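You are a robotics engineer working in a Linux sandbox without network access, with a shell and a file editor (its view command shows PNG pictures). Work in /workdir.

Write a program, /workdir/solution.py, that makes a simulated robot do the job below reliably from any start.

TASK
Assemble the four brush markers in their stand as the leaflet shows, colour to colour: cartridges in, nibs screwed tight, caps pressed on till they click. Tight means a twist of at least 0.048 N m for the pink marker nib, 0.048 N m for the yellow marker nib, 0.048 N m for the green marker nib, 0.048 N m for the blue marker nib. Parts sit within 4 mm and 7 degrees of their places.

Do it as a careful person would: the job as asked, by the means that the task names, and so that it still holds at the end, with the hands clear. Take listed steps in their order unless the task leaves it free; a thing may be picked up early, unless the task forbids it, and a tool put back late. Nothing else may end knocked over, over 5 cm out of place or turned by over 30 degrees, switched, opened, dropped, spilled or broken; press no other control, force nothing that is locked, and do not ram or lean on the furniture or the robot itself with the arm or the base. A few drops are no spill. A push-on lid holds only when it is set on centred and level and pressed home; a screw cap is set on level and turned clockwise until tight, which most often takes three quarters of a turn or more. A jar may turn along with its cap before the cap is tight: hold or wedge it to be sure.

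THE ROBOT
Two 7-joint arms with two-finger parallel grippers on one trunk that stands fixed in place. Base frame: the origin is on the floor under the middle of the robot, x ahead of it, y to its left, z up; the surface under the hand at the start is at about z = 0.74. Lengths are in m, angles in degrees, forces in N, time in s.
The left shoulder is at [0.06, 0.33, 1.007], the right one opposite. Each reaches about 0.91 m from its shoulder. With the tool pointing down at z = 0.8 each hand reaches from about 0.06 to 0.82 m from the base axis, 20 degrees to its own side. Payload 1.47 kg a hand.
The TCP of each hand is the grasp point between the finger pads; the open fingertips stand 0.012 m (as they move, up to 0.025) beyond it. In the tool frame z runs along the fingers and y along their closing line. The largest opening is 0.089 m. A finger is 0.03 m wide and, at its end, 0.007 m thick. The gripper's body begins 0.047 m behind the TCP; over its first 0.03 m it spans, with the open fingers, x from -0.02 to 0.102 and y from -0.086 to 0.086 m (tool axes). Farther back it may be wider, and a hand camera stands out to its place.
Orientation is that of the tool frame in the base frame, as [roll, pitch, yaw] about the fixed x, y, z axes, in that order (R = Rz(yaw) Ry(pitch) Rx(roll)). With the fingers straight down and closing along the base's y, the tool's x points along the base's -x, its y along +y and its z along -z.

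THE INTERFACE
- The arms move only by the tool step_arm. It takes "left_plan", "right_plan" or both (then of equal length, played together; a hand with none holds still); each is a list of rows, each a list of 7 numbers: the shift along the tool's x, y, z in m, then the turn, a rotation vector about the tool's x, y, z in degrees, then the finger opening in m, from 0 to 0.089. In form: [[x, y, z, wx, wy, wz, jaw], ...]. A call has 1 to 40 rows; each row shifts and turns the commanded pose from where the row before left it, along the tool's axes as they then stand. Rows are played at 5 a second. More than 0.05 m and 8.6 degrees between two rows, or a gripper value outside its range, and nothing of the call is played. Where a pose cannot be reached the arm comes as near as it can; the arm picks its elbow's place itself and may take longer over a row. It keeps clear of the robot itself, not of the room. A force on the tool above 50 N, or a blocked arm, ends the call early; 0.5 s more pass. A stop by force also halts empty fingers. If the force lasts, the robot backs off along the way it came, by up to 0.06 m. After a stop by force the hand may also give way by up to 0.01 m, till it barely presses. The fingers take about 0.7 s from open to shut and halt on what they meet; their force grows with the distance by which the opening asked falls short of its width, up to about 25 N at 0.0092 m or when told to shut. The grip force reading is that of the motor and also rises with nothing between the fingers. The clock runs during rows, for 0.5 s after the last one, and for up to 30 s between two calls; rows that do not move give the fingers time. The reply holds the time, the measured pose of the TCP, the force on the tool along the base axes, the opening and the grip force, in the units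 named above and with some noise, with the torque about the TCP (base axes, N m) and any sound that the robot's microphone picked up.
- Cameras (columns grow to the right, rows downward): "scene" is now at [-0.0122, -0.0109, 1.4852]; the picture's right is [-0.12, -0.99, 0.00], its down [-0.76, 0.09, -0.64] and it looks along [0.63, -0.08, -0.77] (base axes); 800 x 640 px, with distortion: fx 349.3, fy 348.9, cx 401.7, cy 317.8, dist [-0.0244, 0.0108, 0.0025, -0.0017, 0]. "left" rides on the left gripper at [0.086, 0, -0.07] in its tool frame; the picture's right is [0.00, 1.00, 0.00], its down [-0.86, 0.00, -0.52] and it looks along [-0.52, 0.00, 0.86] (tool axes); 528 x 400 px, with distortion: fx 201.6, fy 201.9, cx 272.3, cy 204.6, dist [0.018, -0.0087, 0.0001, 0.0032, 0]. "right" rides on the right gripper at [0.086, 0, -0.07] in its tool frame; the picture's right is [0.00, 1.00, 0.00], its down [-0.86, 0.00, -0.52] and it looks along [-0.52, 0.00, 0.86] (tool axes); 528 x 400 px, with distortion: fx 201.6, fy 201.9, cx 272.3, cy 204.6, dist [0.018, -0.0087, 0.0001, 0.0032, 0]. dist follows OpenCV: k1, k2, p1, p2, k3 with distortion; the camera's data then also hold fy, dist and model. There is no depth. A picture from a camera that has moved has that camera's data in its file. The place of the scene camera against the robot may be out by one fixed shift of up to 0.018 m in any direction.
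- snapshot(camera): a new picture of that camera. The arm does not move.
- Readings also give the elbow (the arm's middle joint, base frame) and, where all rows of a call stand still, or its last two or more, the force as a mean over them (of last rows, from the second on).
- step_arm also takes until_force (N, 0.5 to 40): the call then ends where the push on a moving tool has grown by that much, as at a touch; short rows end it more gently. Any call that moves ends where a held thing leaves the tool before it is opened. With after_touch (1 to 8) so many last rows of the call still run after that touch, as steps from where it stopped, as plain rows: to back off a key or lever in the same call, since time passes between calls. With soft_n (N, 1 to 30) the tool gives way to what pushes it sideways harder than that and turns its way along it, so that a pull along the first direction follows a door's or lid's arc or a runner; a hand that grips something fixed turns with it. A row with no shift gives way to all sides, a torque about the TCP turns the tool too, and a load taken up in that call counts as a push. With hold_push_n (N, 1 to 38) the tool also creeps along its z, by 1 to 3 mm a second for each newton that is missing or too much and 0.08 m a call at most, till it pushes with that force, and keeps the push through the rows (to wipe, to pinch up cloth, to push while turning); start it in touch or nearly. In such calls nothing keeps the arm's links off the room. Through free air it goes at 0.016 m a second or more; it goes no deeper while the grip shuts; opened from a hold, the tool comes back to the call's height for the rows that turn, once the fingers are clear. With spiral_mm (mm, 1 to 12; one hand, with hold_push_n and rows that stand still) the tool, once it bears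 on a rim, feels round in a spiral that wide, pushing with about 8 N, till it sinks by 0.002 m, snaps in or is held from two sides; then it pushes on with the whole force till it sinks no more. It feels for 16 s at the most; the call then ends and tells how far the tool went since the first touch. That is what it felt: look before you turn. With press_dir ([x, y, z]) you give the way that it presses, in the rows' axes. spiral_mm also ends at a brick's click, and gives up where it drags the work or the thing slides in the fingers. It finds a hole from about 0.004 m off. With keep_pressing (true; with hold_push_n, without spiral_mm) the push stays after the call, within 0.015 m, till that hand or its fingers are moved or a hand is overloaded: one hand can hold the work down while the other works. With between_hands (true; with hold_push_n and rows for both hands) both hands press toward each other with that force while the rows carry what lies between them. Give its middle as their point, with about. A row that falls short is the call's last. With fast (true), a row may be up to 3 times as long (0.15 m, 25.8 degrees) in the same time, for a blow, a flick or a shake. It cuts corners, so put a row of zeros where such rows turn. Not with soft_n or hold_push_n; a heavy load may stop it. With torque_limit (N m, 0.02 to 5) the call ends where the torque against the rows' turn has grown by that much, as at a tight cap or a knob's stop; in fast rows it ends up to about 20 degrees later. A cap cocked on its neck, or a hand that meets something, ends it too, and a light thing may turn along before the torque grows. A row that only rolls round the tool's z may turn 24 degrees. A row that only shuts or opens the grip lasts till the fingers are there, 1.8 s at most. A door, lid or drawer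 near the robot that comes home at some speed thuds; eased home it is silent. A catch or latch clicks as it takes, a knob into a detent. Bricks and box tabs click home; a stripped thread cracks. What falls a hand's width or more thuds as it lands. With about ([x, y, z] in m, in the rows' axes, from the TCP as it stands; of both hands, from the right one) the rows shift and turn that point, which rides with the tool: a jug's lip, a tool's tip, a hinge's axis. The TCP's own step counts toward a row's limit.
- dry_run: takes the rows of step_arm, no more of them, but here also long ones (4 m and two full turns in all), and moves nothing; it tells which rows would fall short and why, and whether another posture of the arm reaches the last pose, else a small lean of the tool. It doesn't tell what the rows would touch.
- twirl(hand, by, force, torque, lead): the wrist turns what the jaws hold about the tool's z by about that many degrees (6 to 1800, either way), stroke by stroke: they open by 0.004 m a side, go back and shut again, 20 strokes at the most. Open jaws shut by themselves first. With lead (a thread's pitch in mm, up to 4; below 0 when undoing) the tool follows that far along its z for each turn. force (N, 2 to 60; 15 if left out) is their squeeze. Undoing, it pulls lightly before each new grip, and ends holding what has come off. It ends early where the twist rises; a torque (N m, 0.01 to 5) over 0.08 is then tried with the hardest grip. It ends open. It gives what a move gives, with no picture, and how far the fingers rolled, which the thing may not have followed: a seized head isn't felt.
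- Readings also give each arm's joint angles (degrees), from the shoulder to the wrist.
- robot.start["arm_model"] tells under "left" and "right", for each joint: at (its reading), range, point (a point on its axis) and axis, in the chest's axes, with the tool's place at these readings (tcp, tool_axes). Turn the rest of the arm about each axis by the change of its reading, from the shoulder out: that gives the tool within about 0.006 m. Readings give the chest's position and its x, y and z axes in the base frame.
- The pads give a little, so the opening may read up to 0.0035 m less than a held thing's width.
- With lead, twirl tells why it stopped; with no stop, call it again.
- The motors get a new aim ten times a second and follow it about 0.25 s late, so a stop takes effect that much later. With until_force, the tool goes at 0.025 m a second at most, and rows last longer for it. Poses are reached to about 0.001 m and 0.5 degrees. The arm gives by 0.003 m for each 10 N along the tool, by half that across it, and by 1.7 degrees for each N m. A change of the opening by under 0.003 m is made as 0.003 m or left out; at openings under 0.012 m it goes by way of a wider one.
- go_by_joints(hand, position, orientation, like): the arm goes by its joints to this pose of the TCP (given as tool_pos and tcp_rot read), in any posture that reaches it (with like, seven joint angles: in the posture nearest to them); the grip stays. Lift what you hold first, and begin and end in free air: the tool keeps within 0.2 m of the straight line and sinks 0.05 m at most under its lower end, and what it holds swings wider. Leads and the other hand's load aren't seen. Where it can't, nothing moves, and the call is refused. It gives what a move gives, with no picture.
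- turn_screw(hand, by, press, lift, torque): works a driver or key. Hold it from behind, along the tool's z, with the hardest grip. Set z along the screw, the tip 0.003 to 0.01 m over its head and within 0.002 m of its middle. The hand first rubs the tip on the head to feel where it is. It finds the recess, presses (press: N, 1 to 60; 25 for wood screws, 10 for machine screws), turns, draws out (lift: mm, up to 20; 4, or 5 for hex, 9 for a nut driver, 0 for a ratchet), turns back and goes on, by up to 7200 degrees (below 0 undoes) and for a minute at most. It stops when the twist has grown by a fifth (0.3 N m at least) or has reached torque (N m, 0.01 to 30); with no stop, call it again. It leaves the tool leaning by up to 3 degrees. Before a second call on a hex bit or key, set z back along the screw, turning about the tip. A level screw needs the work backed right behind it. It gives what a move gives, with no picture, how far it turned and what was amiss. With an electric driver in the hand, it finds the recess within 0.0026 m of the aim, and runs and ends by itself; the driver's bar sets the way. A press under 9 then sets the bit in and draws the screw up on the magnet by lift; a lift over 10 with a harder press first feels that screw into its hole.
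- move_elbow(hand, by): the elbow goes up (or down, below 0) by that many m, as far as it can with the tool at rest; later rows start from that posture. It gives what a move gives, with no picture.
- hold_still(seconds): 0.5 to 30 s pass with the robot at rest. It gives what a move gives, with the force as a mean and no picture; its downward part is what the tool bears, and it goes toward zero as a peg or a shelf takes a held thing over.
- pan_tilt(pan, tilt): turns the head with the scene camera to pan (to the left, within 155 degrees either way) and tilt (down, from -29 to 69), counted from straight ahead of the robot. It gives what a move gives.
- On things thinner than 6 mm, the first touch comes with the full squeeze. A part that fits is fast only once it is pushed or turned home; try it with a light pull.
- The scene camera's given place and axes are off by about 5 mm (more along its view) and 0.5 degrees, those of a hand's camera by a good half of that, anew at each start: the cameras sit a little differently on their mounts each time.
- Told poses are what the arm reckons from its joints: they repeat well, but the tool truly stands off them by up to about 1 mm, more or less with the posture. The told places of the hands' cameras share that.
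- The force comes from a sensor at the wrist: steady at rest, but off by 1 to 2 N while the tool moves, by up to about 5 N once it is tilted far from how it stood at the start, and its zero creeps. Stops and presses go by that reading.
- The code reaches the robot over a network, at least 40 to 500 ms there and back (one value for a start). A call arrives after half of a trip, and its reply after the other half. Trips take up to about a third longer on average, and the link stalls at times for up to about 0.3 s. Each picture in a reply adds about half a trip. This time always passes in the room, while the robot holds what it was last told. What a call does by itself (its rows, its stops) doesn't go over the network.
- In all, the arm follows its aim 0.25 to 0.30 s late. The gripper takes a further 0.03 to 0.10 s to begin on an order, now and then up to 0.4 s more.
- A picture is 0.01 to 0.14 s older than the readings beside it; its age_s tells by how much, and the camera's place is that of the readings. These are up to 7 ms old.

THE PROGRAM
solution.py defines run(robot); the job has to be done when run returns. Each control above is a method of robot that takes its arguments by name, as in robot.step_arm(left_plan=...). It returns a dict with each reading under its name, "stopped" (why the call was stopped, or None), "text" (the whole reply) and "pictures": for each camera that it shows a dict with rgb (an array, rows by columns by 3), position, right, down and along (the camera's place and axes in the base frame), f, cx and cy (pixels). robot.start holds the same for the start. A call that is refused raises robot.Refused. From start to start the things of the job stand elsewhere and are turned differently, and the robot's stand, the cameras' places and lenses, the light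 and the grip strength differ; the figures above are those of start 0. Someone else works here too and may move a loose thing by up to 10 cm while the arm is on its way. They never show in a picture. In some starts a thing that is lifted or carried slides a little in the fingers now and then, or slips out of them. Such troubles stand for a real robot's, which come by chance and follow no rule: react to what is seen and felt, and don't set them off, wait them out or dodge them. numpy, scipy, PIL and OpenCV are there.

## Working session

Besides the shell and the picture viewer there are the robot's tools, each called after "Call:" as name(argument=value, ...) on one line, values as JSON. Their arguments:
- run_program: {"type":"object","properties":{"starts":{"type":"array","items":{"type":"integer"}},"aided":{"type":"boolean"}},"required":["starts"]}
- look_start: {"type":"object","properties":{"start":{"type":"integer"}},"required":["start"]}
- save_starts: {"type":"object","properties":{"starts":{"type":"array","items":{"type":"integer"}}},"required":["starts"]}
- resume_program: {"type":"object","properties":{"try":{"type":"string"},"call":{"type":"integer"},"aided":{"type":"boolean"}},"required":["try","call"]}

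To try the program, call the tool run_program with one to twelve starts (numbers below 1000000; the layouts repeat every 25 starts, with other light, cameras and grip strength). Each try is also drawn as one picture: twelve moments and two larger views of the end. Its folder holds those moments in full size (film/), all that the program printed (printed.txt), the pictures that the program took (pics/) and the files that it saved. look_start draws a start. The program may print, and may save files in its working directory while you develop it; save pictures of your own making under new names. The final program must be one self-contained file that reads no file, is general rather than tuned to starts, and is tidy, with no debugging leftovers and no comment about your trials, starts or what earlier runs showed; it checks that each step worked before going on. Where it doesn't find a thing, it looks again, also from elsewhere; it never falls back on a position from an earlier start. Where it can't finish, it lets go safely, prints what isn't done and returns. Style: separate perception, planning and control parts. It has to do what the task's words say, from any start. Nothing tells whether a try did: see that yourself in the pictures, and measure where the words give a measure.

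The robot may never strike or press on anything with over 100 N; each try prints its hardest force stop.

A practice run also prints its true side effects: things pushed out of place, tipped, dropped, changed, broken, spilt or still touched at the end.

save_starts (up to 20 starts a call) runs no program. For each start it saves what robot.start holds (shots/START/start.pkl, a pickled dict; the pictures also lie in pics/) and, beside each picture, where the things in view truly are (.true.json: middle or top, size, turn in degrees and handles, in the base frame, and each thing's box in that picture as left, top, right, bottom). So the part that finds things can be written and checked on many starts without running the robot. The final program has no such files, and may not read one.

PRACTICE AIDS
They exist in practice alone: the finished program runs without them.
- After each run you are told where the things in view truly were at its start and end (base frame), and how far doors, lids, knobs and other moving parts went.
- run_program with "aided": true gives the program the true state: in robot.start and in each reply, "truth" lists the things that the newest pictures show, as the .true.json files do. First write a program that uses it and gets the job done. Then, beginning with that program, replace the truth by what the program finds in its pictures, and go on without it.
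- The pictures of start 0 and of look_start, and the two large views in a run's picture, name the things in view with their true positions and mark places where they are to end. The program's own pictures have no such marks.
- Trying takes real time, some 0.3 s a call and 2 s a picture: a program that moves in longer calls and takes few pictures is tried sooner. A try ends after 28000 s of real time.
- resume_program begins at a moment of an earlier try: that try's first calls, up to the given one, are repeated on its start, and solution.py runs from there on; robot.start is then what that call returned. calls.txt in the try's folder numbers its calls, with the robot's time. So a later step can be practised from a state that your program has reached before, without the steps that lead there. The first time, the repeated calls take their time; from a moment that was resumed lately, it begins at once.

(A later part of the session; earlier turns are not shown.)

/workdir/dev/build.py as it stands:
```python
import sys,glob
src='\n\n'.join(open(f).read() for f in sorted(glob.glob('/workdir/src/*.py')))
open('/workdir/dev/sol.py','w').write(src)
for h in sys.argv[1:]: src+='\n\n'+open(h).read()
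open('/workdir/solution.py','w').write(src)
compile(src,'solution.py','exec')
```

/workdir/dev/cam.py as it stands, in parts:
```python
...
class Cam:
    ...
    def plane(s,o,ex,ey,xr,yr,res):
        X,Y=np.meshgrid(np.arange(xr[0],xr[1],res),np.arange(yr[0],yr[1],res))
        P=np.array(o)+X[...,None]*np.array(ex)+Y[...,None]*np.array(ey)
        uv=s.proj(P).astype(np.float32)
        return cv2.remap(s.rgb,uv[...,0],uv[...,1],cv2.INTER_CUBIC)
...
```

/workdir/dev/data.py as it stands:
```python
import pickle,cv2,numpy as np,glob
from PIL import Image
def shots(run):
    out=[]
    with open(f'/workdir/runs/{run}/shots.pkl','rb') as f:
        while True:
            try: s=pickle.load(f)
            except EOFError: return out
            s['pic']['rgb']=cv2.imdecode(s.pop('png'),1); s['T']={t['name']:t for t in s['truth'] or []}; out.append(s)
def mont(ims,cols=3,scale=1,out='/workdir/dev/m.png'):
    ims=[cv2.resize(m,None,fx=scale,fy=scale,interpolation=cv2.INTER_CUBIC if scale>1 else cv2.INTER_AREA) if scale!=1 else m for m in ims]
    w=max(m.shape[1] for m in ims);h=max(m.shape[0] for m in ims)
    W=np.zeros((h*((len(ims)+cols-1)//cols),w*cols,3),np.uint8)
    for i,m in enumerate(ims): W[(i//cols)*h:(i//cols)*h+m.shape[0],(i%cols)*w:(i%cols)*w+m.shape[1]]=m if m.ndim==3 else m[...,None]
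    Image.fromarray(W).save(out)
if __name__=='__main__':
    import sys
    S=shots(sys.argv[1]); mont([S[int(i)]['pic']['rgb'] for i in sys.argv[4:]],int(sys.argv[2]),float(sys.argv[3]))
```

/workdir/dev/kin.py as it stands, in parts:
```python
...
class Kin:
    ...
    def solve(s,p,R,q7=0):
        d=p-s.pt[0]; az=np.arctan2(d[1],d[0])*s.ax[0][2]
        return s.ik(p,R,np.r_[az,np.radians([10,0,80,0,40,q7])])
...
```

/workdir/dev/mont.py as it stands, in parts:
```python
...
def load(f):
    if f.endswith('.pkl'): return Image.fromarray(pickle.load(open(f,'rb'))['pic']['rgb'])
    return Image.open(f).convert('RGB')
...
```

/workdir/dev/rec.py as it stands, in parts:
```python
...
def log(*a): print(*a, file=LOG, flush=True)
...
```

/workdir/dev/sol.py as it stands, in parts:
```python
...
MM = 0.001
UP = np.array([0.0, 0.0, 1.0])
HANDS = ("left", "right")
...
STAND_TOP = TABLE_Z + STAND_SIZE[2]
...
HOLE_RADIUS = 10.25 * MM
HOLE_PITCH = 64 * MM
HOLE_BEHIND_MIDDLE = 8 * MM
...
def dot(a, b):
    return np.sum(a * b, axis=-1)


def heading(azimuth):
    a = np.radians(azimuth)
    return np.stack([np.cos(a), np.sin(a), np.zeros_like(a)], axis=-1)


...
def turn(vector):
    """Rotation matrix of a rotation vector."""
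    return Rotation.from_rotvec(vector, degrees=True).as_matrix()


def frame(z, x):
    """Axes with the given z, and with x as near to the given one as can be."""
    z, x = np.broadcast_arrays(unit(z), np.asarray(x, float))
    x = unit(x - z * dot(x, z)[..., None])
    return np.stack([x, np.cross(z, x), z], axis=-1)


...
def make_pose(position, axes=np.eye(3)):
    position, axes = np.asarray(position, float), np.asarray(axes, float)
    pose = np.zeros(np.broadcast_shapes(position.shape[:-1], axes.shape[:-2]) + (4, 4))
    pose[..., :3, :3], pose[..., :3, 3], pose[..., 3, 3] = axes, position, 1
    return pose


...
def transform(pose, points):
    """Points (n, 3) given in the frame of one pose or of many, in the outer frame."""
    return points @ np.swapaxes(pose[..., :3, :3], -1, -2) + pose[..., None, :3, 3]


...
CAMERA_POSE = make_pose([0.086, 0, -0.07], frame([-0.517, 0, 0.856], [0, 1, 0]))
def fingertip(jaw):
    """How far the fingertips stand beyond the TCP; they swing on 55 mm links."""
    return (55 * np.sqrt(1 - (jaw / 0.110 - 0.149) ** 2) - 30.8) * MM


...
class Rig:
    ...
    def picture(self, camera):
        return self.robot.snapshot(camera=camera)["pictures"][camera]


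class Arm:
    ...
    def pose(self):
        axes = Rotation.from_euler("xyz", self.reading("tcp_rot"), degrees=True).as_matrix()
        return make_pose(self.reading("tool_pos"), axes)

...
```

View /workdir/dev/m.png

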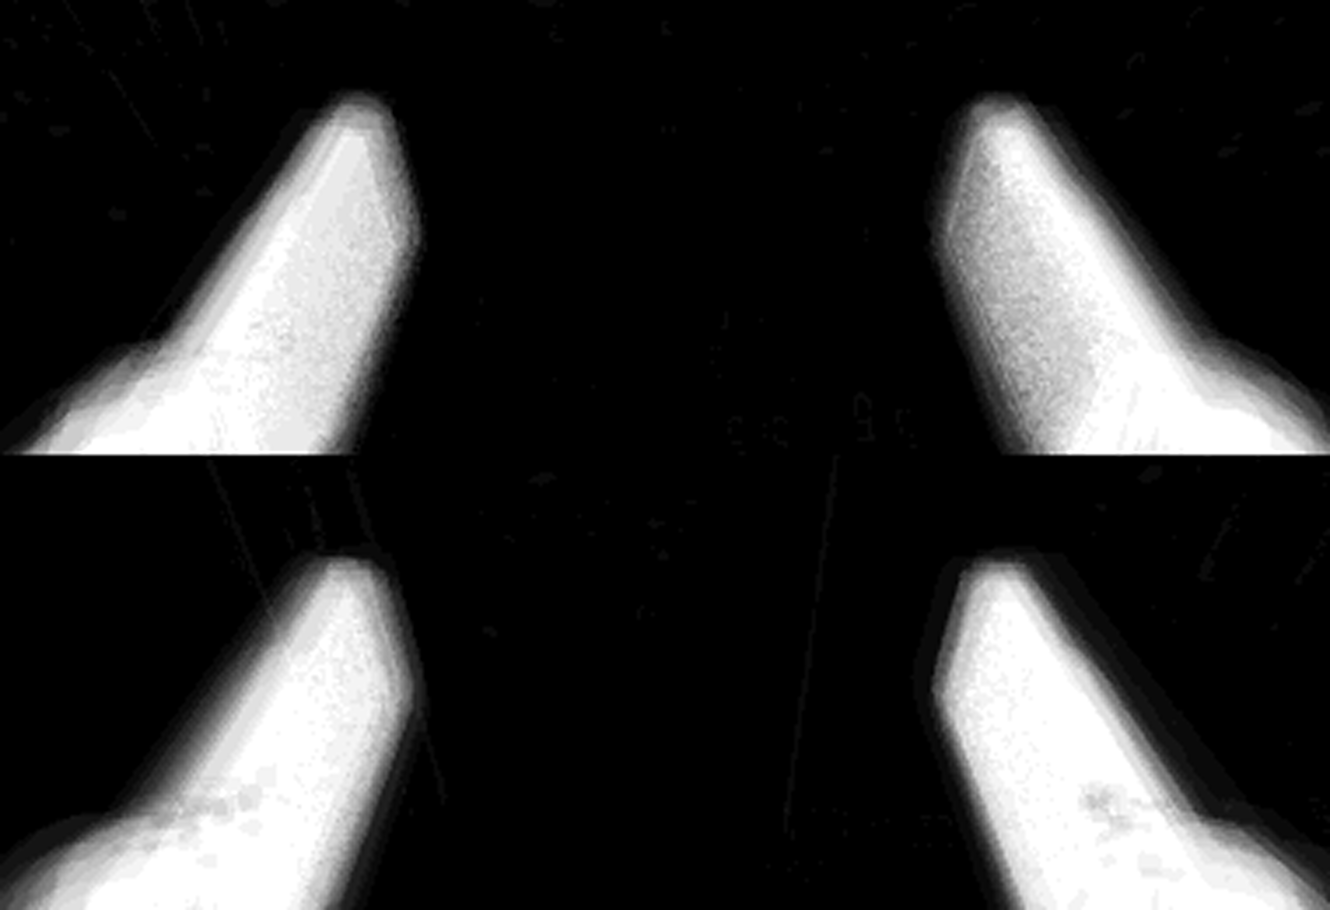

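```bash
cd /workdir && cat > src/20_perception.py <<'E'
# =============================================================================
# Perception
# =============================================================================

TABLE_CHROMA = np.array([-0.22, 0.0, -0.15])    # log of red, green and blue over green, in white light


def camera_pose(picture):
    return make_pose(picture["position"], frame(picture["along"], picture["right"]))


class View:
    """A white-balanced picture with the pose of its camera."""

    def __init__(self, picture, pose, gains=1.0):
        self.pose, self.origin = pose, pose[:3, 3]
        self.rgb = picture["rgb"].astype(np.float32) * np.float32(gains)
        self.focus = np.array([picture["f"], picture.get("fy", picture["f"])])
        self.middle = np.array([picture["cx"], picture["cy"]])
        self.distortion = np.array(picture.get("dist", np.zeros(5)), float)
        self.clear = np.ones(self.rgb.shape[:2], np.uint8)    # zero where the robot's own hand is in the way
        self.maps = {}

    def project(self, points):
        local = (points - self.origin) @ self.pose[:3, :3]
        depth = np.maximum(local[..., 2], 0.01)
        x, y = np.clip(local[..., 0] / depth, -2, 2), np.clip(local[..., 1] / depth, -2, 2)
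        k1, k2, p1, p2, k3 = self.distortion
        r2 = x * x + y * y
        radial = 1 + r2 * (k1 + np.minimum(r2, 3) * (k2 + r2 * k3))
        bent = np.stack([x * radial + 2 * p1 * x * y + p2 * (r2 + 2 * x * x),
                         y * radial + 2 * p2 * x * y + p1 * (r2 + 2 * y * y)], axis=-1)
        return bent * self.focus + self.middle

    def on_plane(self, pixels, height):
        """Where the rays through the pixels meet a level plane."""
        straight = (np.reshape(pixels, (-1, 1, 2)) - self.middle) / self.focus
        straight = cv2.undistortPoints(straight, np.eye(3), self.distortion).reshape(-1, 2)
        rays = np.column_stack([straight, np.ones(len(straight))]) @ self.pose[:3, :3].T
        return self.origin + rays * ((height - self.origin[2]) / np.minimum(rays[:, 2:], -1e-3))

    @functools.cached_property
    def chroma(self):
        """Log of red over green and of blue over green, which shade does not change."""
        logs = np.log(cv2.GaussianBlur(self.rgb, (0, 0), 0.6) + 5)
        return logs[..., 0] - logs[..., 1], logs[..., 2] - logs[..., 1]


def sample(image, pixels):
    """Bilinear values of an image at pixels of any shape; zero outside it."""
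    return ndimage.map_coordinates(image, [pixels[..., 1], pixels[..., 0]], order=1, output=np.float32)


def white_balance(picture):
    """Gains that give the table top, the greenest large surface in view, its own colour."""
    small = cv2.resize(picture["rgb"], None, fx=0.25, fy=0.25, interpolation=cv2.INTER_AREA).reshape(-1, 3)
    small = small[(small.min(axis=1) > 35) & (small.max(axis=1) < 240)]
    logs = np.log(small.astype(float))
    logs -= logs[:, 1:2]
    greenness = -logs[:, 0] - 0.3 * logs[:, 2]
    low, high = np.percentile(greenness, [88, 97])
    return np.exp(TABLE_CHROMA - np.median(logs[(greenness >= low) & (greenness <= high)], axis=0))
E
python3 dev/build.py && cd dev && python3 - <<'E'
from data import *
from sol import *
np.set_printoptions(precision=4,suppress=True,linewidth=200)
M=[]
for r in ('012_start1','012_start6','012_start17'):
    S=shots(r)
    for s in S:
        if s['cam']!='scene':
            h=s['cam']; T=make_pose(s['state'][h+'_tool_pos'],Rotation.from_euler('xyz',s['state'][h+'_tcp_rot'],degrees=True).as_matrix())
            M.append(np.linalg.inv(T)@camera_pose(s['pic']))
    print(r); print(np.array([np.log(white_balance(s['pic']))[[0,2]] for s in S]).T.round(2))
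print(np.mean(M,0),np.std(M,0)); print(S[3]['pic']['position'],S[3]['pic']['along'])
G=[]
for s in range(25):
    d=pickle.load(open(f'../shots/{s}/start.pkl','rb'))
    G.append([np.log(white_balance(d['pictures'][c]))[[0,2]] for c in ('scene','left','right')])
print(np.array(G).reshape(25,6).T.round(2))
E
```

```text
012_start1
[[-0.19 -0.14 -0.14 -0.14 -0.14 -0.14 -0.14 -0.14 -0.13 -0.13 -0.13 -0.13 -0.13 -0.13 -0.13 -0.13 -0.13 -0.13]
 [ 0.04  0.    0.    0.   -0.   -0.   -0.01 -0.01  0.01  0.01  0.01  0.01  0.    0.01  0.    0.    0.    0.  ]]
012_start6
[[-0.14 -0.11 -0.12 -0.11 -0.11 -0.1  -0.11 -0.11 -0.11 -0.1  -0.11 -0.1  -0.1  -0.11 -0.11 -0.11 -0.12 -0.11 -0.11]
 [ 0.01  0.    0.    0.01  0.01  0.   -0.   -0.   -0.01  0.   -0.   -0.    0.   -0.    0.   -0.   -0.01 -0.    0.  ]]
012_start17
[[-0.1  -0.09 -0.09 -0.09 -0.09 -0.1  -0.09 -0.1  -0.1  -0.16 -0.15 -0.15 -0.15 -0.15 -0.15 -0.16 -0.16 -0.15 -0.15]
 [-0.    0.01  0.01  0.01  0.01  0.01  0.01 -0.   -0.    0.02  0.04  0.04  0.03  0.02  0.03  0.02  0.02  0.02  0.02]]
[[ 0.0002 -0.856  -0.5169  0.0862]
 [ 1.     -0.0002  0.0007  0.0002]
 [-0.0007 -0.5169  0.856  -0.0696]
 [ 0.      0.      0.      1.    ]] [[0.0013 0.0007 0.0011 0.0005]
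 [0.     0.0014 0.0015 0.0004]
 [0.0017 0.0011 0.0007 0.0004]
 [0.     0.     0.     0.    ]]
[ 0.6537 -0.0043  0.9755] [-0.2222 -0.381  -0.8975]
[[-0.09 -0.2  -0.05 -0.12 -0.12 -0.12 -0.14 -0.13 -0.2  -0.11 -0.14 -0.06 -0.11 -0.11 -0.13 -0.15 -0.06 -0.1  -0.12 -0.18 -0.06 -0.14 -0.13 -0.14 -0.07]
 [ 0.02  0.04 -0.    0.05  0.08  0.02  0.02 -0.01  0.08  0.03  0.02 -0.02 -0.01 -0.06 -0.01  0.01 -0.03  0.    0.01  0.03 -0.08  0.08  0.02  0.02 -0.05]
 [-0.09 -0.15 -0.12 -0.14 -0.06 -0.09 -0.12 -0.11 -0.19 -0.11 -0.14 -0.06 -0.1  -0.1  -0.15 -0.14 -0.06 -0.09 -0.1  -0.16 -0.04 -0.17 -0.14 -0.16 -0.07]
 [ 0.03 -0.01  0.01  0.04  0.03  0.02 -0.   -0.02  0.06  0.05  0.02 -0.04 -0.02 -0.01  0.02 -0.01 -0.04 -0.   -0.02  0.01 -0.06  0.11  0.03  0.02 -0.05]
 [-0.05 -0.13 -0.07 -0.12 -0.12 -0.06 -0.11 -0.13 -0.11 -0.1  -0.12 -0.05 -0.06 -0.09 -0.14 -0.17 -0.04 -0.15 -0.06 -0.16  0.   -0.09 -0.09 -0.12 -0.1 ]
 [-0.01  0.01  0.01  0.05  0.07 -0.    0.    0.01  0.01  0.05  0.   -0.01 -0.04 -0.03  0.02  0.02 -0.04  0.02 -0.01  0.03 -0.09  0.05  0.    0.02 -0.03]]
```

```bash
cd /workdir/dev && python3 - <<'E'
from data import *
from sol import *
np.set_printoptions(precision=2,suppress=True,linewidth=200)
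def rel(s):
    h=s['cam']; T=make_pose(s['state'][h+'_tool_pos'],Rotation.from_euler('xyz',s['state'][h+'_tcp_rot'],degrees=True).as_matrix())
    D=T@CAMERA_POSE; C=camera_pose(s['pic'])
    return np.r_[(C[:3,3]-D[:3,3])*1000,Rotation.from_matrix(C[:3,:3]@D[:3,:3].T).as_rotvec(degrees=True)], T[:3,:3].T@(C[:3,3]-D[:3,3])*1000
for s in shots('012_start6')[1:12]: print(s['cam'],*rel(s),s['pic']['age_s'])
print()
for k in range(4):
    d=pickle.load(open(f'../shots/{k}/start.pkl','rb'))
    for h in HANDS: print(h,*rel(dict(cam=h,state=d,pic=d['pictures'][h])))
for f in sorted(glob.glob('../runs/005_start0/a*.pkl')):
    d=pickle.load(open(f,'rb')); d['cam']='left'; print(f[-7:],*rel(d))
E
```

```text
left [ 0.65 -0.41 -0.09 -0.1  -0.07 -0.01] [ 0.69 -0.05  0.35] 0.052
left [ 0.53 -0.02 -0.06 -0.12 -0.1   0.05] [-0.09 -0.52  0.04] 0.037
left [ 0.73  0.32 -0.03 -0.09 -0.02 -0.05] [0.64 0.48 0.08] 0.04
left [ 0.73 -0.03  0.03 -0.07 -0.07  0.03] [ 0.48 -0.12  0.53] 0.026
left [ 0.77 -0.29  0.21 -0.03 -0.08  0.02] [0.78 0.33 0.06] 0.03
left [ 0.56 -0.15  0.11 -0.09 -0.1   0.02] [0.55 0.18 0.09] 0.052
left [ 1.16  0.1  -0.09 -0.09 -0.05 -0.04] [0.97 0.47 0.45] 0.022
left [ 0.75  0.01  0.11 -0.11 -0.09 -0.01] [0.74 0.04 0.15] 0.029
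right [ 0.41 -0.29 -0.99 -0.02 -0.01 -0.05] [-0.22  0.48  0.98] 0.026
right [ 0.22 -0.1  -0.56 -0.13 -0.1   0.01] [-0.28  0.2   0.51] 0.024
right [ 0.5  -0.94 -0.57 -0.1  -0.1   0.01] [1.01 0.03 0.66] 0.041

left [-0.6  -0.28  0.1   0.05  0.01 -0.03] [ 0.6  -0.28 -0.1 ]
right [-0.9   0.35 -0.6   0.06 -0.03 -0.03] [0.9  0.35 0.6 ]
left [-0.6  -0.25  0.2  -0.06  0.02 -0.08] [ 0.6  -0.25 -0.2 ]
right [-1.    0.33 -0.6  -0.14  0.06 -0.05] [1.   0.33 0.6 ]
left [-0.38  0.69 -0.05 -0.08 -0.02 -0.02] [0.38 0.69 0.05]
right [ 0.5   0.55 -0.8  -0.07  0.03 -0.03] [-0.5   0.55  0.8 ]
left [-0.6   0.1   0.1   0.05  0.02  0.09] [ 0.6  0.1 -0.1]
right [-0.1   0.45 -0.3   0.02 -0.06  0.12] [0.1  0.45 0.3 ]
/a1.pkl [-0.32 -0.41 -0.15  0.05 -0.01  0.02] [ 0.32 -0.41  0.15]
a10.pkl [-0.24 -0.24  0.7   0.02 -0.06 -0.07] [ 0.25 -0.25 -0.7 ]
/a2.pkl [-0.3  -0.63  0.2   0.07  0.03 -0.01] [ 0.3  -0.63 -0.2 ]
/a3.pkl [-0.52 -0.19 -0.15  0.07 -0.04 -0.05] [ 0.52 -0.19  0.15]
/a4.pkl [-0.72 -0.39  0.15  0.07 -0.03 -0.05] [ 0.72 -0.39 -0.15]
/a7.pkl [-0.05 -0.67  0.    0.04 -0.03 -0.05] [ 0.04 -0.67  0.  ]
/a8.pkl [-0.54 -0.34  0.    0.05 -0.02 -0.05] [ 0.54 -0.34  0.  ]
/a9.pkl [-0.44 -0.34  0.1   0.04 -0.03 -0.06] [ 0.45 -0.34 -0.1 ]
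```

```bash
cd /workdir && cat >> src/20_perception.py <<'E'


# --- Fitting the outline of a rigid body to edges ----------------------------

def circle(radius, height=0.0, count=32):
    return heading(np.arange(count) * 360 / count) * radius + UP * height


def outline(view, pieces, spacing=1.5):
    """Points round the silhouette of convex pieces, each given by its corners, with outward image normals."""
    hulls = []
    for corners in pieces:
        pixels = view.project(corners)
        order = cv2.convexHull(pixels.astype(np.float32), returnPoints=False).ravel()
        sides = np.roll(pixels[order], -1, axis=0) - pixels[order]
        lengths = np.linalg.norm(sides, axis=1) + 1e-9
        hulls.append((corners[order], pixels[order], sides[:, ::-1] * [1, -1] / lengths[:, None], lengths))
    all_points, all_normals = [], []
    for hull in hulls:
        corners, _, normals, lengths = hull
        ends = np.cumsum(lengths)
        steps = np.arange(spacing / 2, ends[-1], max(spacing, ends[-1] / 400))
        side = np.searchsorted(ends, steps)
        back = ((ends[side] - steps) / lengths[side])[:, None]
        points = corners[side] * back + np.roll(corners, -1, axis=0)[side] * (1 - back)
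        beyond = view.project(points) + normals[side]
        outer = np.ones(len(points), bool)
        for other in hulls:
            if other is not hull:
                outer &= (beyond @ other[2].T - dot(other[1], other[2])).max(axis=1) > 0.3
        all_points.append(points[outer])
        all_normals.append(normals[side][outer])
    return np.vstack(all_points), np.vstack(all_normals)


def find_edges(image, pixels, normals, reach):
    """Offset along each normal at which the image falls most steeply, and by how much per pixel."""
    offsets = np.arange(-reach - 1, reach + 1.01, 0.5)
    profiles = sample(image, pixels[:, None] + offsets[:, None] * normals[:, None])
    falls = ndimage.convolve1d(profiles[:, :-2] - profiles[:, 2:], [0.25, 0.5, 0.25], axis=1, mode="nearest")
    offsets = offsets[1:-1]
    best = 1 + np.argmax((falls * np.exp(-0.5 * (offsets / (1.3 * reach)) ** 2))[:, 1:-1], axis=1)
    before, peak, after = (falls[np.arange(len(best)), best + k] for k in (-1, 0, 1))
    between = 0.5 * (after - before) / np.maximum(2 * peak - before - after, 1e-6)
    return offsets[best] + 0.5 * np.clip(between, -1, 1), np.where(np.abs(between) <= 1, peak, 0)


@dataclass(eq=False)
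class Fit:
    pose: np.ndarray
    found: int      # points of the outline at which an edge lies
    expected: int   # points of the outline that are in view

    @property
    def support(self):
        return self.found / max(self.expected, 1)


def fit_outline(views, body, pose, spread, reaches=(5, 3, 2, 2)):
    """Move a body from a guessed pose until its outline lies on edges in the views.

    The spread says how far the guess may be out: three shifts in mm and three turns, in the body's axes.
    Blur makes all edges seem a little too far in or out; that is fitted along with the pose.
    """
    scale = np.array([MM] * 3 + [np.radians(1)] * 3)
    stiffness = 1 / np.array([*spread, 0.3]) ** 2
    moved = np.zeros(7)
    for reach in reaches:
        slopes, offsets, expected = [], [], 0
        for view in views:
            points, normals = outline(view, [transform(pose, piece) for piece in body.pieces])
            local = (points - pose[:3, 3]) @ pose[:3, :3]
            pixels = view.project(points)
            seen = body.shows(view, local, pixels, normals) & (sample(view.clear, pixels) > 0.99)
            points, normals, local, pixels = points[seen], normals[seen], local[seen], pixels[seen]
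            offset, fall = find_edges(body.image(view), pixels, normals, reach)
            real = body.is_edge(view, pixels + offset[:, None] * normals, normals, fall)
            nudged = view.project(points[:, None] + 1e-4 * pose[:3, :3].T)
            push = dot(nudged - pixels[:, None], normals[:, None]) / 1e-4
            slope = np.column_stack([np.hstack([push, np.cross(local, push)]) * scale, np.ones(len(push))])
            slopes.append(slope[real])
            offsets.append(offset[real])
            expected += len(points)
        slopes, offsets = np.vstack(slopes), np.concatenate(offsets) - moved[6]
        step = np.zeros(7)
        for tolerance in (reach, reach / 2, reach / 3, reach / 4):
            weights = 1 / (1 + ((offsets - slopes @ step) / tolerance) ** 2) ** 2
            step = np.linalg.solve(slopes.T @ (slopes * weights[:, None]) + np.diag(stiffness),
                                   slopes.T @ (offsets * weights) - stiffness * moved)
        pose = pose @ make_pose(step[:3] * MM, turn(step[3:6]))
        moved += step
    return Fit(pose, int(np.sum(np.abs(offsets - slopes @ step) < 0.9)), expected)


class Body:
    """What fit_outline needs: convex pieces, and a mix of red, green and blue that is high on them."""
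    pieces, mix, least_fall = (), (0, 0, 0), 5

    def image(self, view):
        if self.mix not in view.maps:
            view.maps[self.mix] = view.rgb @ np.float32(self.mix)
        return view.maps[self.mix]

    def shows(self, view, points, pixels, normals):
        return np.ones(len(points), bool)

    def is_edge(self, view, pixels, normals, falls):
        return falls > self.least_fall


class Holes(Body):
    """The stand's holes, at the lower rim of their chamfer."""
    pieces = [circle(HOLE_RADIUS, -1.5 * MM) + [HOLE_PITCH * (k - 1.5), 0, 0] for k in range(4)]
    mix, least_fall = (-1, 0, 0.4), 8
E
python3 dev/build.py && cd dev && cat > ba.py <<'E'
from data import *
from sol import *
from scipy.optimize import least_squares
np.set_printoptions(precision=2,suppress=True,linewidth=200)
def tool(s):
    h=s['cam']; return make_pose(s['state'][h+'_tool_pos'],Rotation.from_euler('xyz',s['state'][h+'_tcp_rot'],degrees=True).as_matrix())
def true_stand(S):
    t=[s['T']['marker stand'] for s in S if 'marker stand' in s['T']][0]
    R=turn([0,0,t['yaw']]); return make_pose(np.r_[t['centre'][:2],STAND_TOP]+R[:,1]*HOLE_BEHIND_MIDDLE,R)
def d6(x): return make_pose(x[:3]*MM,turn(x[3:6]))
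def hole_obs(v,P):
    f=fit_outline([v],Holes(),P,[9,9,9,.01,.01,3],(8,5,3,2,2))
    O=[]
    for k in range(4):
        b=Holes(); b.pieces=[b.pieces[k]]
        g=fit_outline([v],b,f.pose,[3,3,.01,.01,.01,.01],(2,2))
        if g.support>.6 and g.expected>25: O.append((k,v.project(transform(g.pose,b.pieces[0].mean(0)[None]))[0]))
    return O,f
def ba(S,h,mode,P,zs=1.):
    V=[];Ob=[]
    for s in S:
        if s['cam']==h and s['tag']=='stand':
            v=View(s['pic'],camera_pose(s['pic']) if mode=='cam' else tool(s)@CAMERA_POSE,white_balance(s['pic'])); V.append((v,v.pose.copy())); Ob.append(hole_obs(v,P)[0])
    C=np.array([p.mean(0) for p in Holes.pieces])
    def res(x):
        Q=P@make_pose(x[6:9]*MM,turn([0,0,x[9]])); r=[]
        for (v,p0),O in zip(V,Ob):
            v.pose=p0@d6(x); v.origin=v.pose[:3,3]
            for k,uv in O: r+=list((v.project(transform(Q,C[k][None]))[0]-uv)/.2)
        return np.r_[r,x[:3]/3,x[3:6]/.3,x[8]/zs]
    o=least_squares(res,np.zeros(10)); return o.x,np.sqrt(np.mean((o.fun[:-7]*.2)**2)),len(o.fun)-7
if __name__=='__main__':
  import sys
  for r in sys.argv[1:]:
    S=shots(r); P=true_stand(S)
    for h in HANDS:
        for mode in ('cam','tool'): print(r,h,mode,*ba(S,h,mode,P))
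E
python3 ba.py 012_start1 012_start6 012_start17
```

```text
012_start1 left cam [ 3.02  0.37 -2.65 -0.35 -0.06  0.21  0.19 -0.1  -0.31  0.36] 0.22857682710471597 24
012_start1 left tool [ 2.8   1.11 -1.26 -0.11  0.16  0.17 -0.93 -0.03 -1.63  0.54] 0.12151840624822631 24
012_start1 right cam [-0.99  4.74  7.39  0.33  0.08  0.08  0.8  -1.38 -1.84  0.32] 0.20552182444386036 32
012_start1 right tool [-0.76  5.33  7.9   0.48  0.1  -0.22  0.7  -1.23 -1.51  0.65] 0.2796596565987231 32
012_start6 left cam [ 0.75  3.21 -1.91  0.02 -0.19 -0.27  0.27  0.8   0.54  0.34] 0.2012331863182512 32
012_start6 left tool [ 0.09  3.36 -1.86  0.13 -0.06 -0.1   0.11 -0.03  0.52  0.2 ] 0.18298534299811586 32
012_start6 right cam [ 1.75  0.09  5.36 -0.39 -0.32  0.1   1.58  2.1  -3.84  0.06] 0.821734335361097 32
012_start6 right tool [ 1.52  0.11  5.03 -0.32 -0.38  0.34  0.82  1.46 -2.77 -0.21] 0.7307885506449174 32
012_start17 left cam [-1.08  2.81 -1.57  0.24 -0.08 -0.08  0.61  0.16  0.59 -0.08] 0.20379007922422726 32
012_start17 left tool [-2.37  1.77 -1.44  0.13  0.21  0.49  0.71 -0.31  0.32 -0.62] 0.3987306453628438 32
012_start17 right cam [ 2.75 -0.44  2.65 -0.08 -0.16 -0.18  0.83 -0.7  -0.77  0.23] 0.22049520539871056 32
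012_start17 right tool [ 2.03 -0.32  2.7  -0.03 -0.02  0.09  0.38 -0.6  -0.19 -0.05] 0.19828061862058274 32
```

```bash
cd /workdir/dev && cat > fing.py <<'E'
from ba import *
import itertools
def box(lo,hi): return np.array(list(itertools.product(*zip(lo,hi))))*MM
class Fingers(Body):
    mix,least_fall=(-.33,-.34,-.33),10
    def __init__(s,w,g=(15.5,7,12,8,0,0)):
        hx,t1,t2,l1,dw,dz=g; tip=fingertip(w)/MM+dz; y=w/2/MM+dw; s.tip=tip
        s.pieces=[box((-hx,k*y,tip-39),(hx,k*(y+t1),tip)) for k in(-1,1)]+[box((-hx,k*y,tip-39),(hx,k*(y+t2),tip-l1)) for k in(-1,1)]
    def shows(s,view,p,px,n): return p[:,2]/MM>s.tip-30
if __name__=='__main__':
    S=shots('012_start17'); P=true_stand(S); x=ba(S,'left','cam',P)[0]
    s=S[5]; v=View(s['pic'],CAMERA_POSE@d6(x)); b=Fingers(s['state']['left_width'])
    f=fit_outline([v],b,np.eye(4),[3,3,3,.3,.3,.3],(8,5,3,2,2)); print(f.pose[:3,3]*1000,f.support,f.expected)
    K=9; im=(255*(s['pic']['rgb']/255.)**.6).astype(np.uint8); im=cv2.resize(im,None,fx=K,fy=K,interpolation=cv2.INTER_CUBIC)
    for pose,col in((np.eye(4),(255,0,0)),(f.pose,(0,0,255))):
        pts,n=outline(v,[transform(pose,p) for p in b.pieces])
        for u in v.project(pts): cv2.circle(im,tuple(((u+.5)*K).astype(int)),2,col,-1)
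    mont([im[230*K:330*K,120*K:210*K],im[230*K:330*K,340*K:430*K]],2)
E
python3 fing.py
```

```text
[ 0.33  0.34 -0.27] 0.6604938271604939 324
```

View /workdir/dev/m.png

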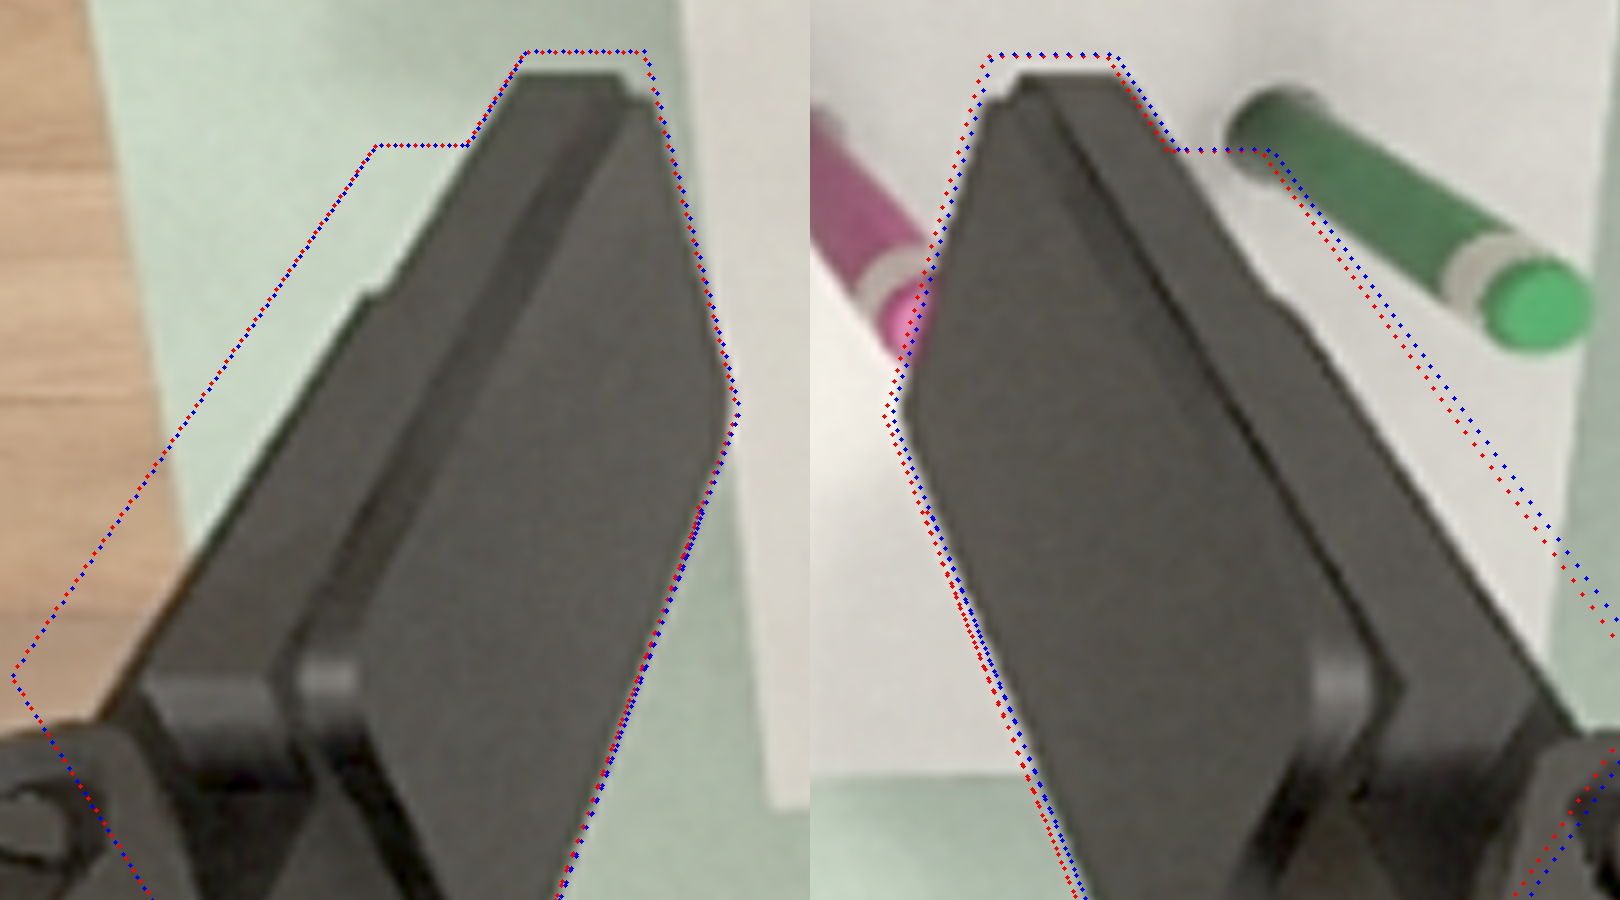

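```bash
cd /workdir/dev && cat > fing.py <<'E'
from ba import *
import itertools,sys
def box(lo,hi): return np.array(list(itertools.product(*zip(lo,hi))))*MM
class Fingers(Body):
    mix,least_fall=(-.33,-.34,-.33),10
    def __init__(s,w,g):
        h1,z1,h2,z2,t=g; tip=fingertip(w)/MM; y=w/2/MM; s.tip=tip; s.y=y
        s.pieces=[box((-h1,k*y,tip-39),(h1,k*(y+1),tip+z1)) for k in(-1,1)]+[box((-h2,k*(y+2),tip-39),(h2,k*(y+t),tip+z2)) for k in(-1,1)]
    def shows(s,view,p,px,n):
        x,y,z=p.T/MM; y=abs(y)-s.y; z=z-s.tip
        return ((y<.01)&(z>-30)&((abs(x)<11)|(z<-5)))|((y>2.6)&(z>-17))
def calib(ss,g,sp=(3,3,3,.3,.3,.3)):
    V=[View(s['pic'],CAMERA_POSE) for s in ss]; b=Fingers(ss[0]['state'][ss[0]['cam']+'_width'],g)
    f=fit_outline(V,b,np.eye(4),[5,5,5,.01,.01,.01],(14,8,4))
    # rotation about the camera
    b.pieces=[transform(np.linalg.inv(CAMERA_POSE),p) for p in b.pieces]; sh=b.shows; b.shows=lambda v,p,px,n: sh(v,transform(CAMERA_POSE,p),px,n)
    f=fit_outline(V,b,f.pose@CAMERA_POSE,sp,(3,2,2))
    D=np.linalg.inv(f.pose)@CAMERA_POSE   # camera correction
    return D,f,b,V
def v6(D): return np.r_[D[:3,3]/MM,Rotation.from_matrix(D[:3,:3]).as_rotvec(degrees=True)]
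def resid(f,b,V):
    R=[];P=[]
    for v in V:
        p,n=outline(v,[transform(f.pose,q) for q in b.pieces]); l=(p-f.pose[:3,3])@f.pose[:3,:3]; px=v.project(p); k=b.shows(v,l,px,n)
        o,fa=find_edges(b.image(v),px[k],n[k],2); R.append(o[fa>20]); P.append(transform(CAMERA_POSE,l[k])[fa>20]/MM)
    R=np.concatenate(R);P=np.vstack(P); y=abs(P[:,1])-b.y; z=P[:,2]-b.tip; x=P[:,0]
    G=[(y<.01)&(x>0)&(z>-4),(y<.01)&(x<0)&(z>-4),(y<.01)&(z<-5)&(z>-17),(y<.01)&(z<-17),(y>2)&(z>z.max()-.01),(y>2)&(z<z.max()-1)&(z>-8),(y>2)&(z<-8)]
    return np.array([np.median(R[k]) for k in G])
if __name__=='__main__':
    g=[float(x) for x in sys.argv[1].split(',')]
    pt=np.array([0,.01,.115]); E=[];RR=[]
    for r in sys.argv[2:]:
        S=shots(r); P=true_stand(S)
        for h in HANDS:
            x,rms,_=ba(S,h,'cam',P); ss=[s for s in S if s['cam']==h]
            D,f,b,V=calib(ss[4:7],g); D1=calib(ss[:1],g)[0]
            e=lambda D,p:(transform(D,p[None])-transform(d6(x),p[None]))[0]/MM
            print(r[4:],h[0],'%.2f'%rms,'BA',x[:6],'F',v6(D),'%.2f'%f.support,'err@115',e(D,pt),'1view',e(D1,pt),'@180',e(D,np.array([0,-.05,.18])))
            RR.append(resid(f,b,V))
            if rms<.35: E.append(e(D,pt))
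    print('mean',np.mean(E,0),'sd',np.std(E,0),'resid',np.mean(RR,0),np.std(RR,0))
E
python3 fing.py 15,-0.3,15,-0.8,6.6 012_start1 012_start6 012_start17
```

```text
start1 l 0.23 BA [ 3.02  0.37 -2.65 -0.35 -0.06  0.21] F [ 2.6   1.71 -2.38 -0.05  0.16  0.07] 0.80 err@115 [0.05 0.73 0.32] 1view [0.09 0.68 0.36] @180 [0.15 0.39 0.01]
start1 r 0.21 BA [-0.99  4.74  7.39  0.33  0.08  0.08] F [-1.58  4.14  8.37  0.03  0.14  0.19] 0.86 err@115 [-0.48  0.02  0.92] 1view [-0.51  0.15  0.86] @180 [-0.29  0.36  1.24]
start6 l 0.20 BA [ 0.75  3.21 -1.91  0.02 -0.19 -0.27] F [-0.09  3.03 -0.78 -0.05 -0.01 -0.17] 0.95 err@115 [-0.49 -0.04  1.12] 1view [-0.49  0.07  1.1 ] @180 [-0.18  0.03  1.19]
start6 r 0.82 BA [ 1.75  0.09  5.36 -0.39 -0.32  0.1 ] F [ 0.18  2.61  4.27  0.05  0.   -0.24] 0.97 err@115 [-0.86  1.65 -1.02] 1view [-0.82  1.63 -0.93] @180 [-0.86  1.15 -1.47]
start17 l 0.20 BA [-1.08  2.81 -1.57  0.24 -0.08 -0.08] F [-1.87  2.61 -0.33  0.    0.12 -0.1 ] 0.89 err@115 [-0.38  0.28  1.2 ] 1view [-0.29  0.39  1.11] @180 [-0.17  0.54  1.44]
start17 r 0.22 BA [ 2.75 -0.44  2.65 -0.08 -0.16 -0.18] F [ 1.91  0.14  3.82 -0.01 -0.03  0.12] 0.91 err@115 [-0.62  0.45  1.18] 1view [-0.65  0.57  1.14] @180 [-0.15  0.37  1.11]
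mean [-0.38  0.29  0.95] sd [0.23 0.28 0.33] resid [0.39 0.31 0.27 0.33  nan 0.31 0.36] [0.11 0.12 0.13 0.11  nan 0.1  0.12]
numpy/_core/fromnumeric.py:3860: RuntimeWarning: Mean of empty slice.
  return _methods._mean(a, axis=axis, dtype=dtype,
numpy/_core/_methods.py:144: RuntimeWarning: invalid value encountered in scalar divide
  ret = ret.dtype.type(ret / rcount)
```

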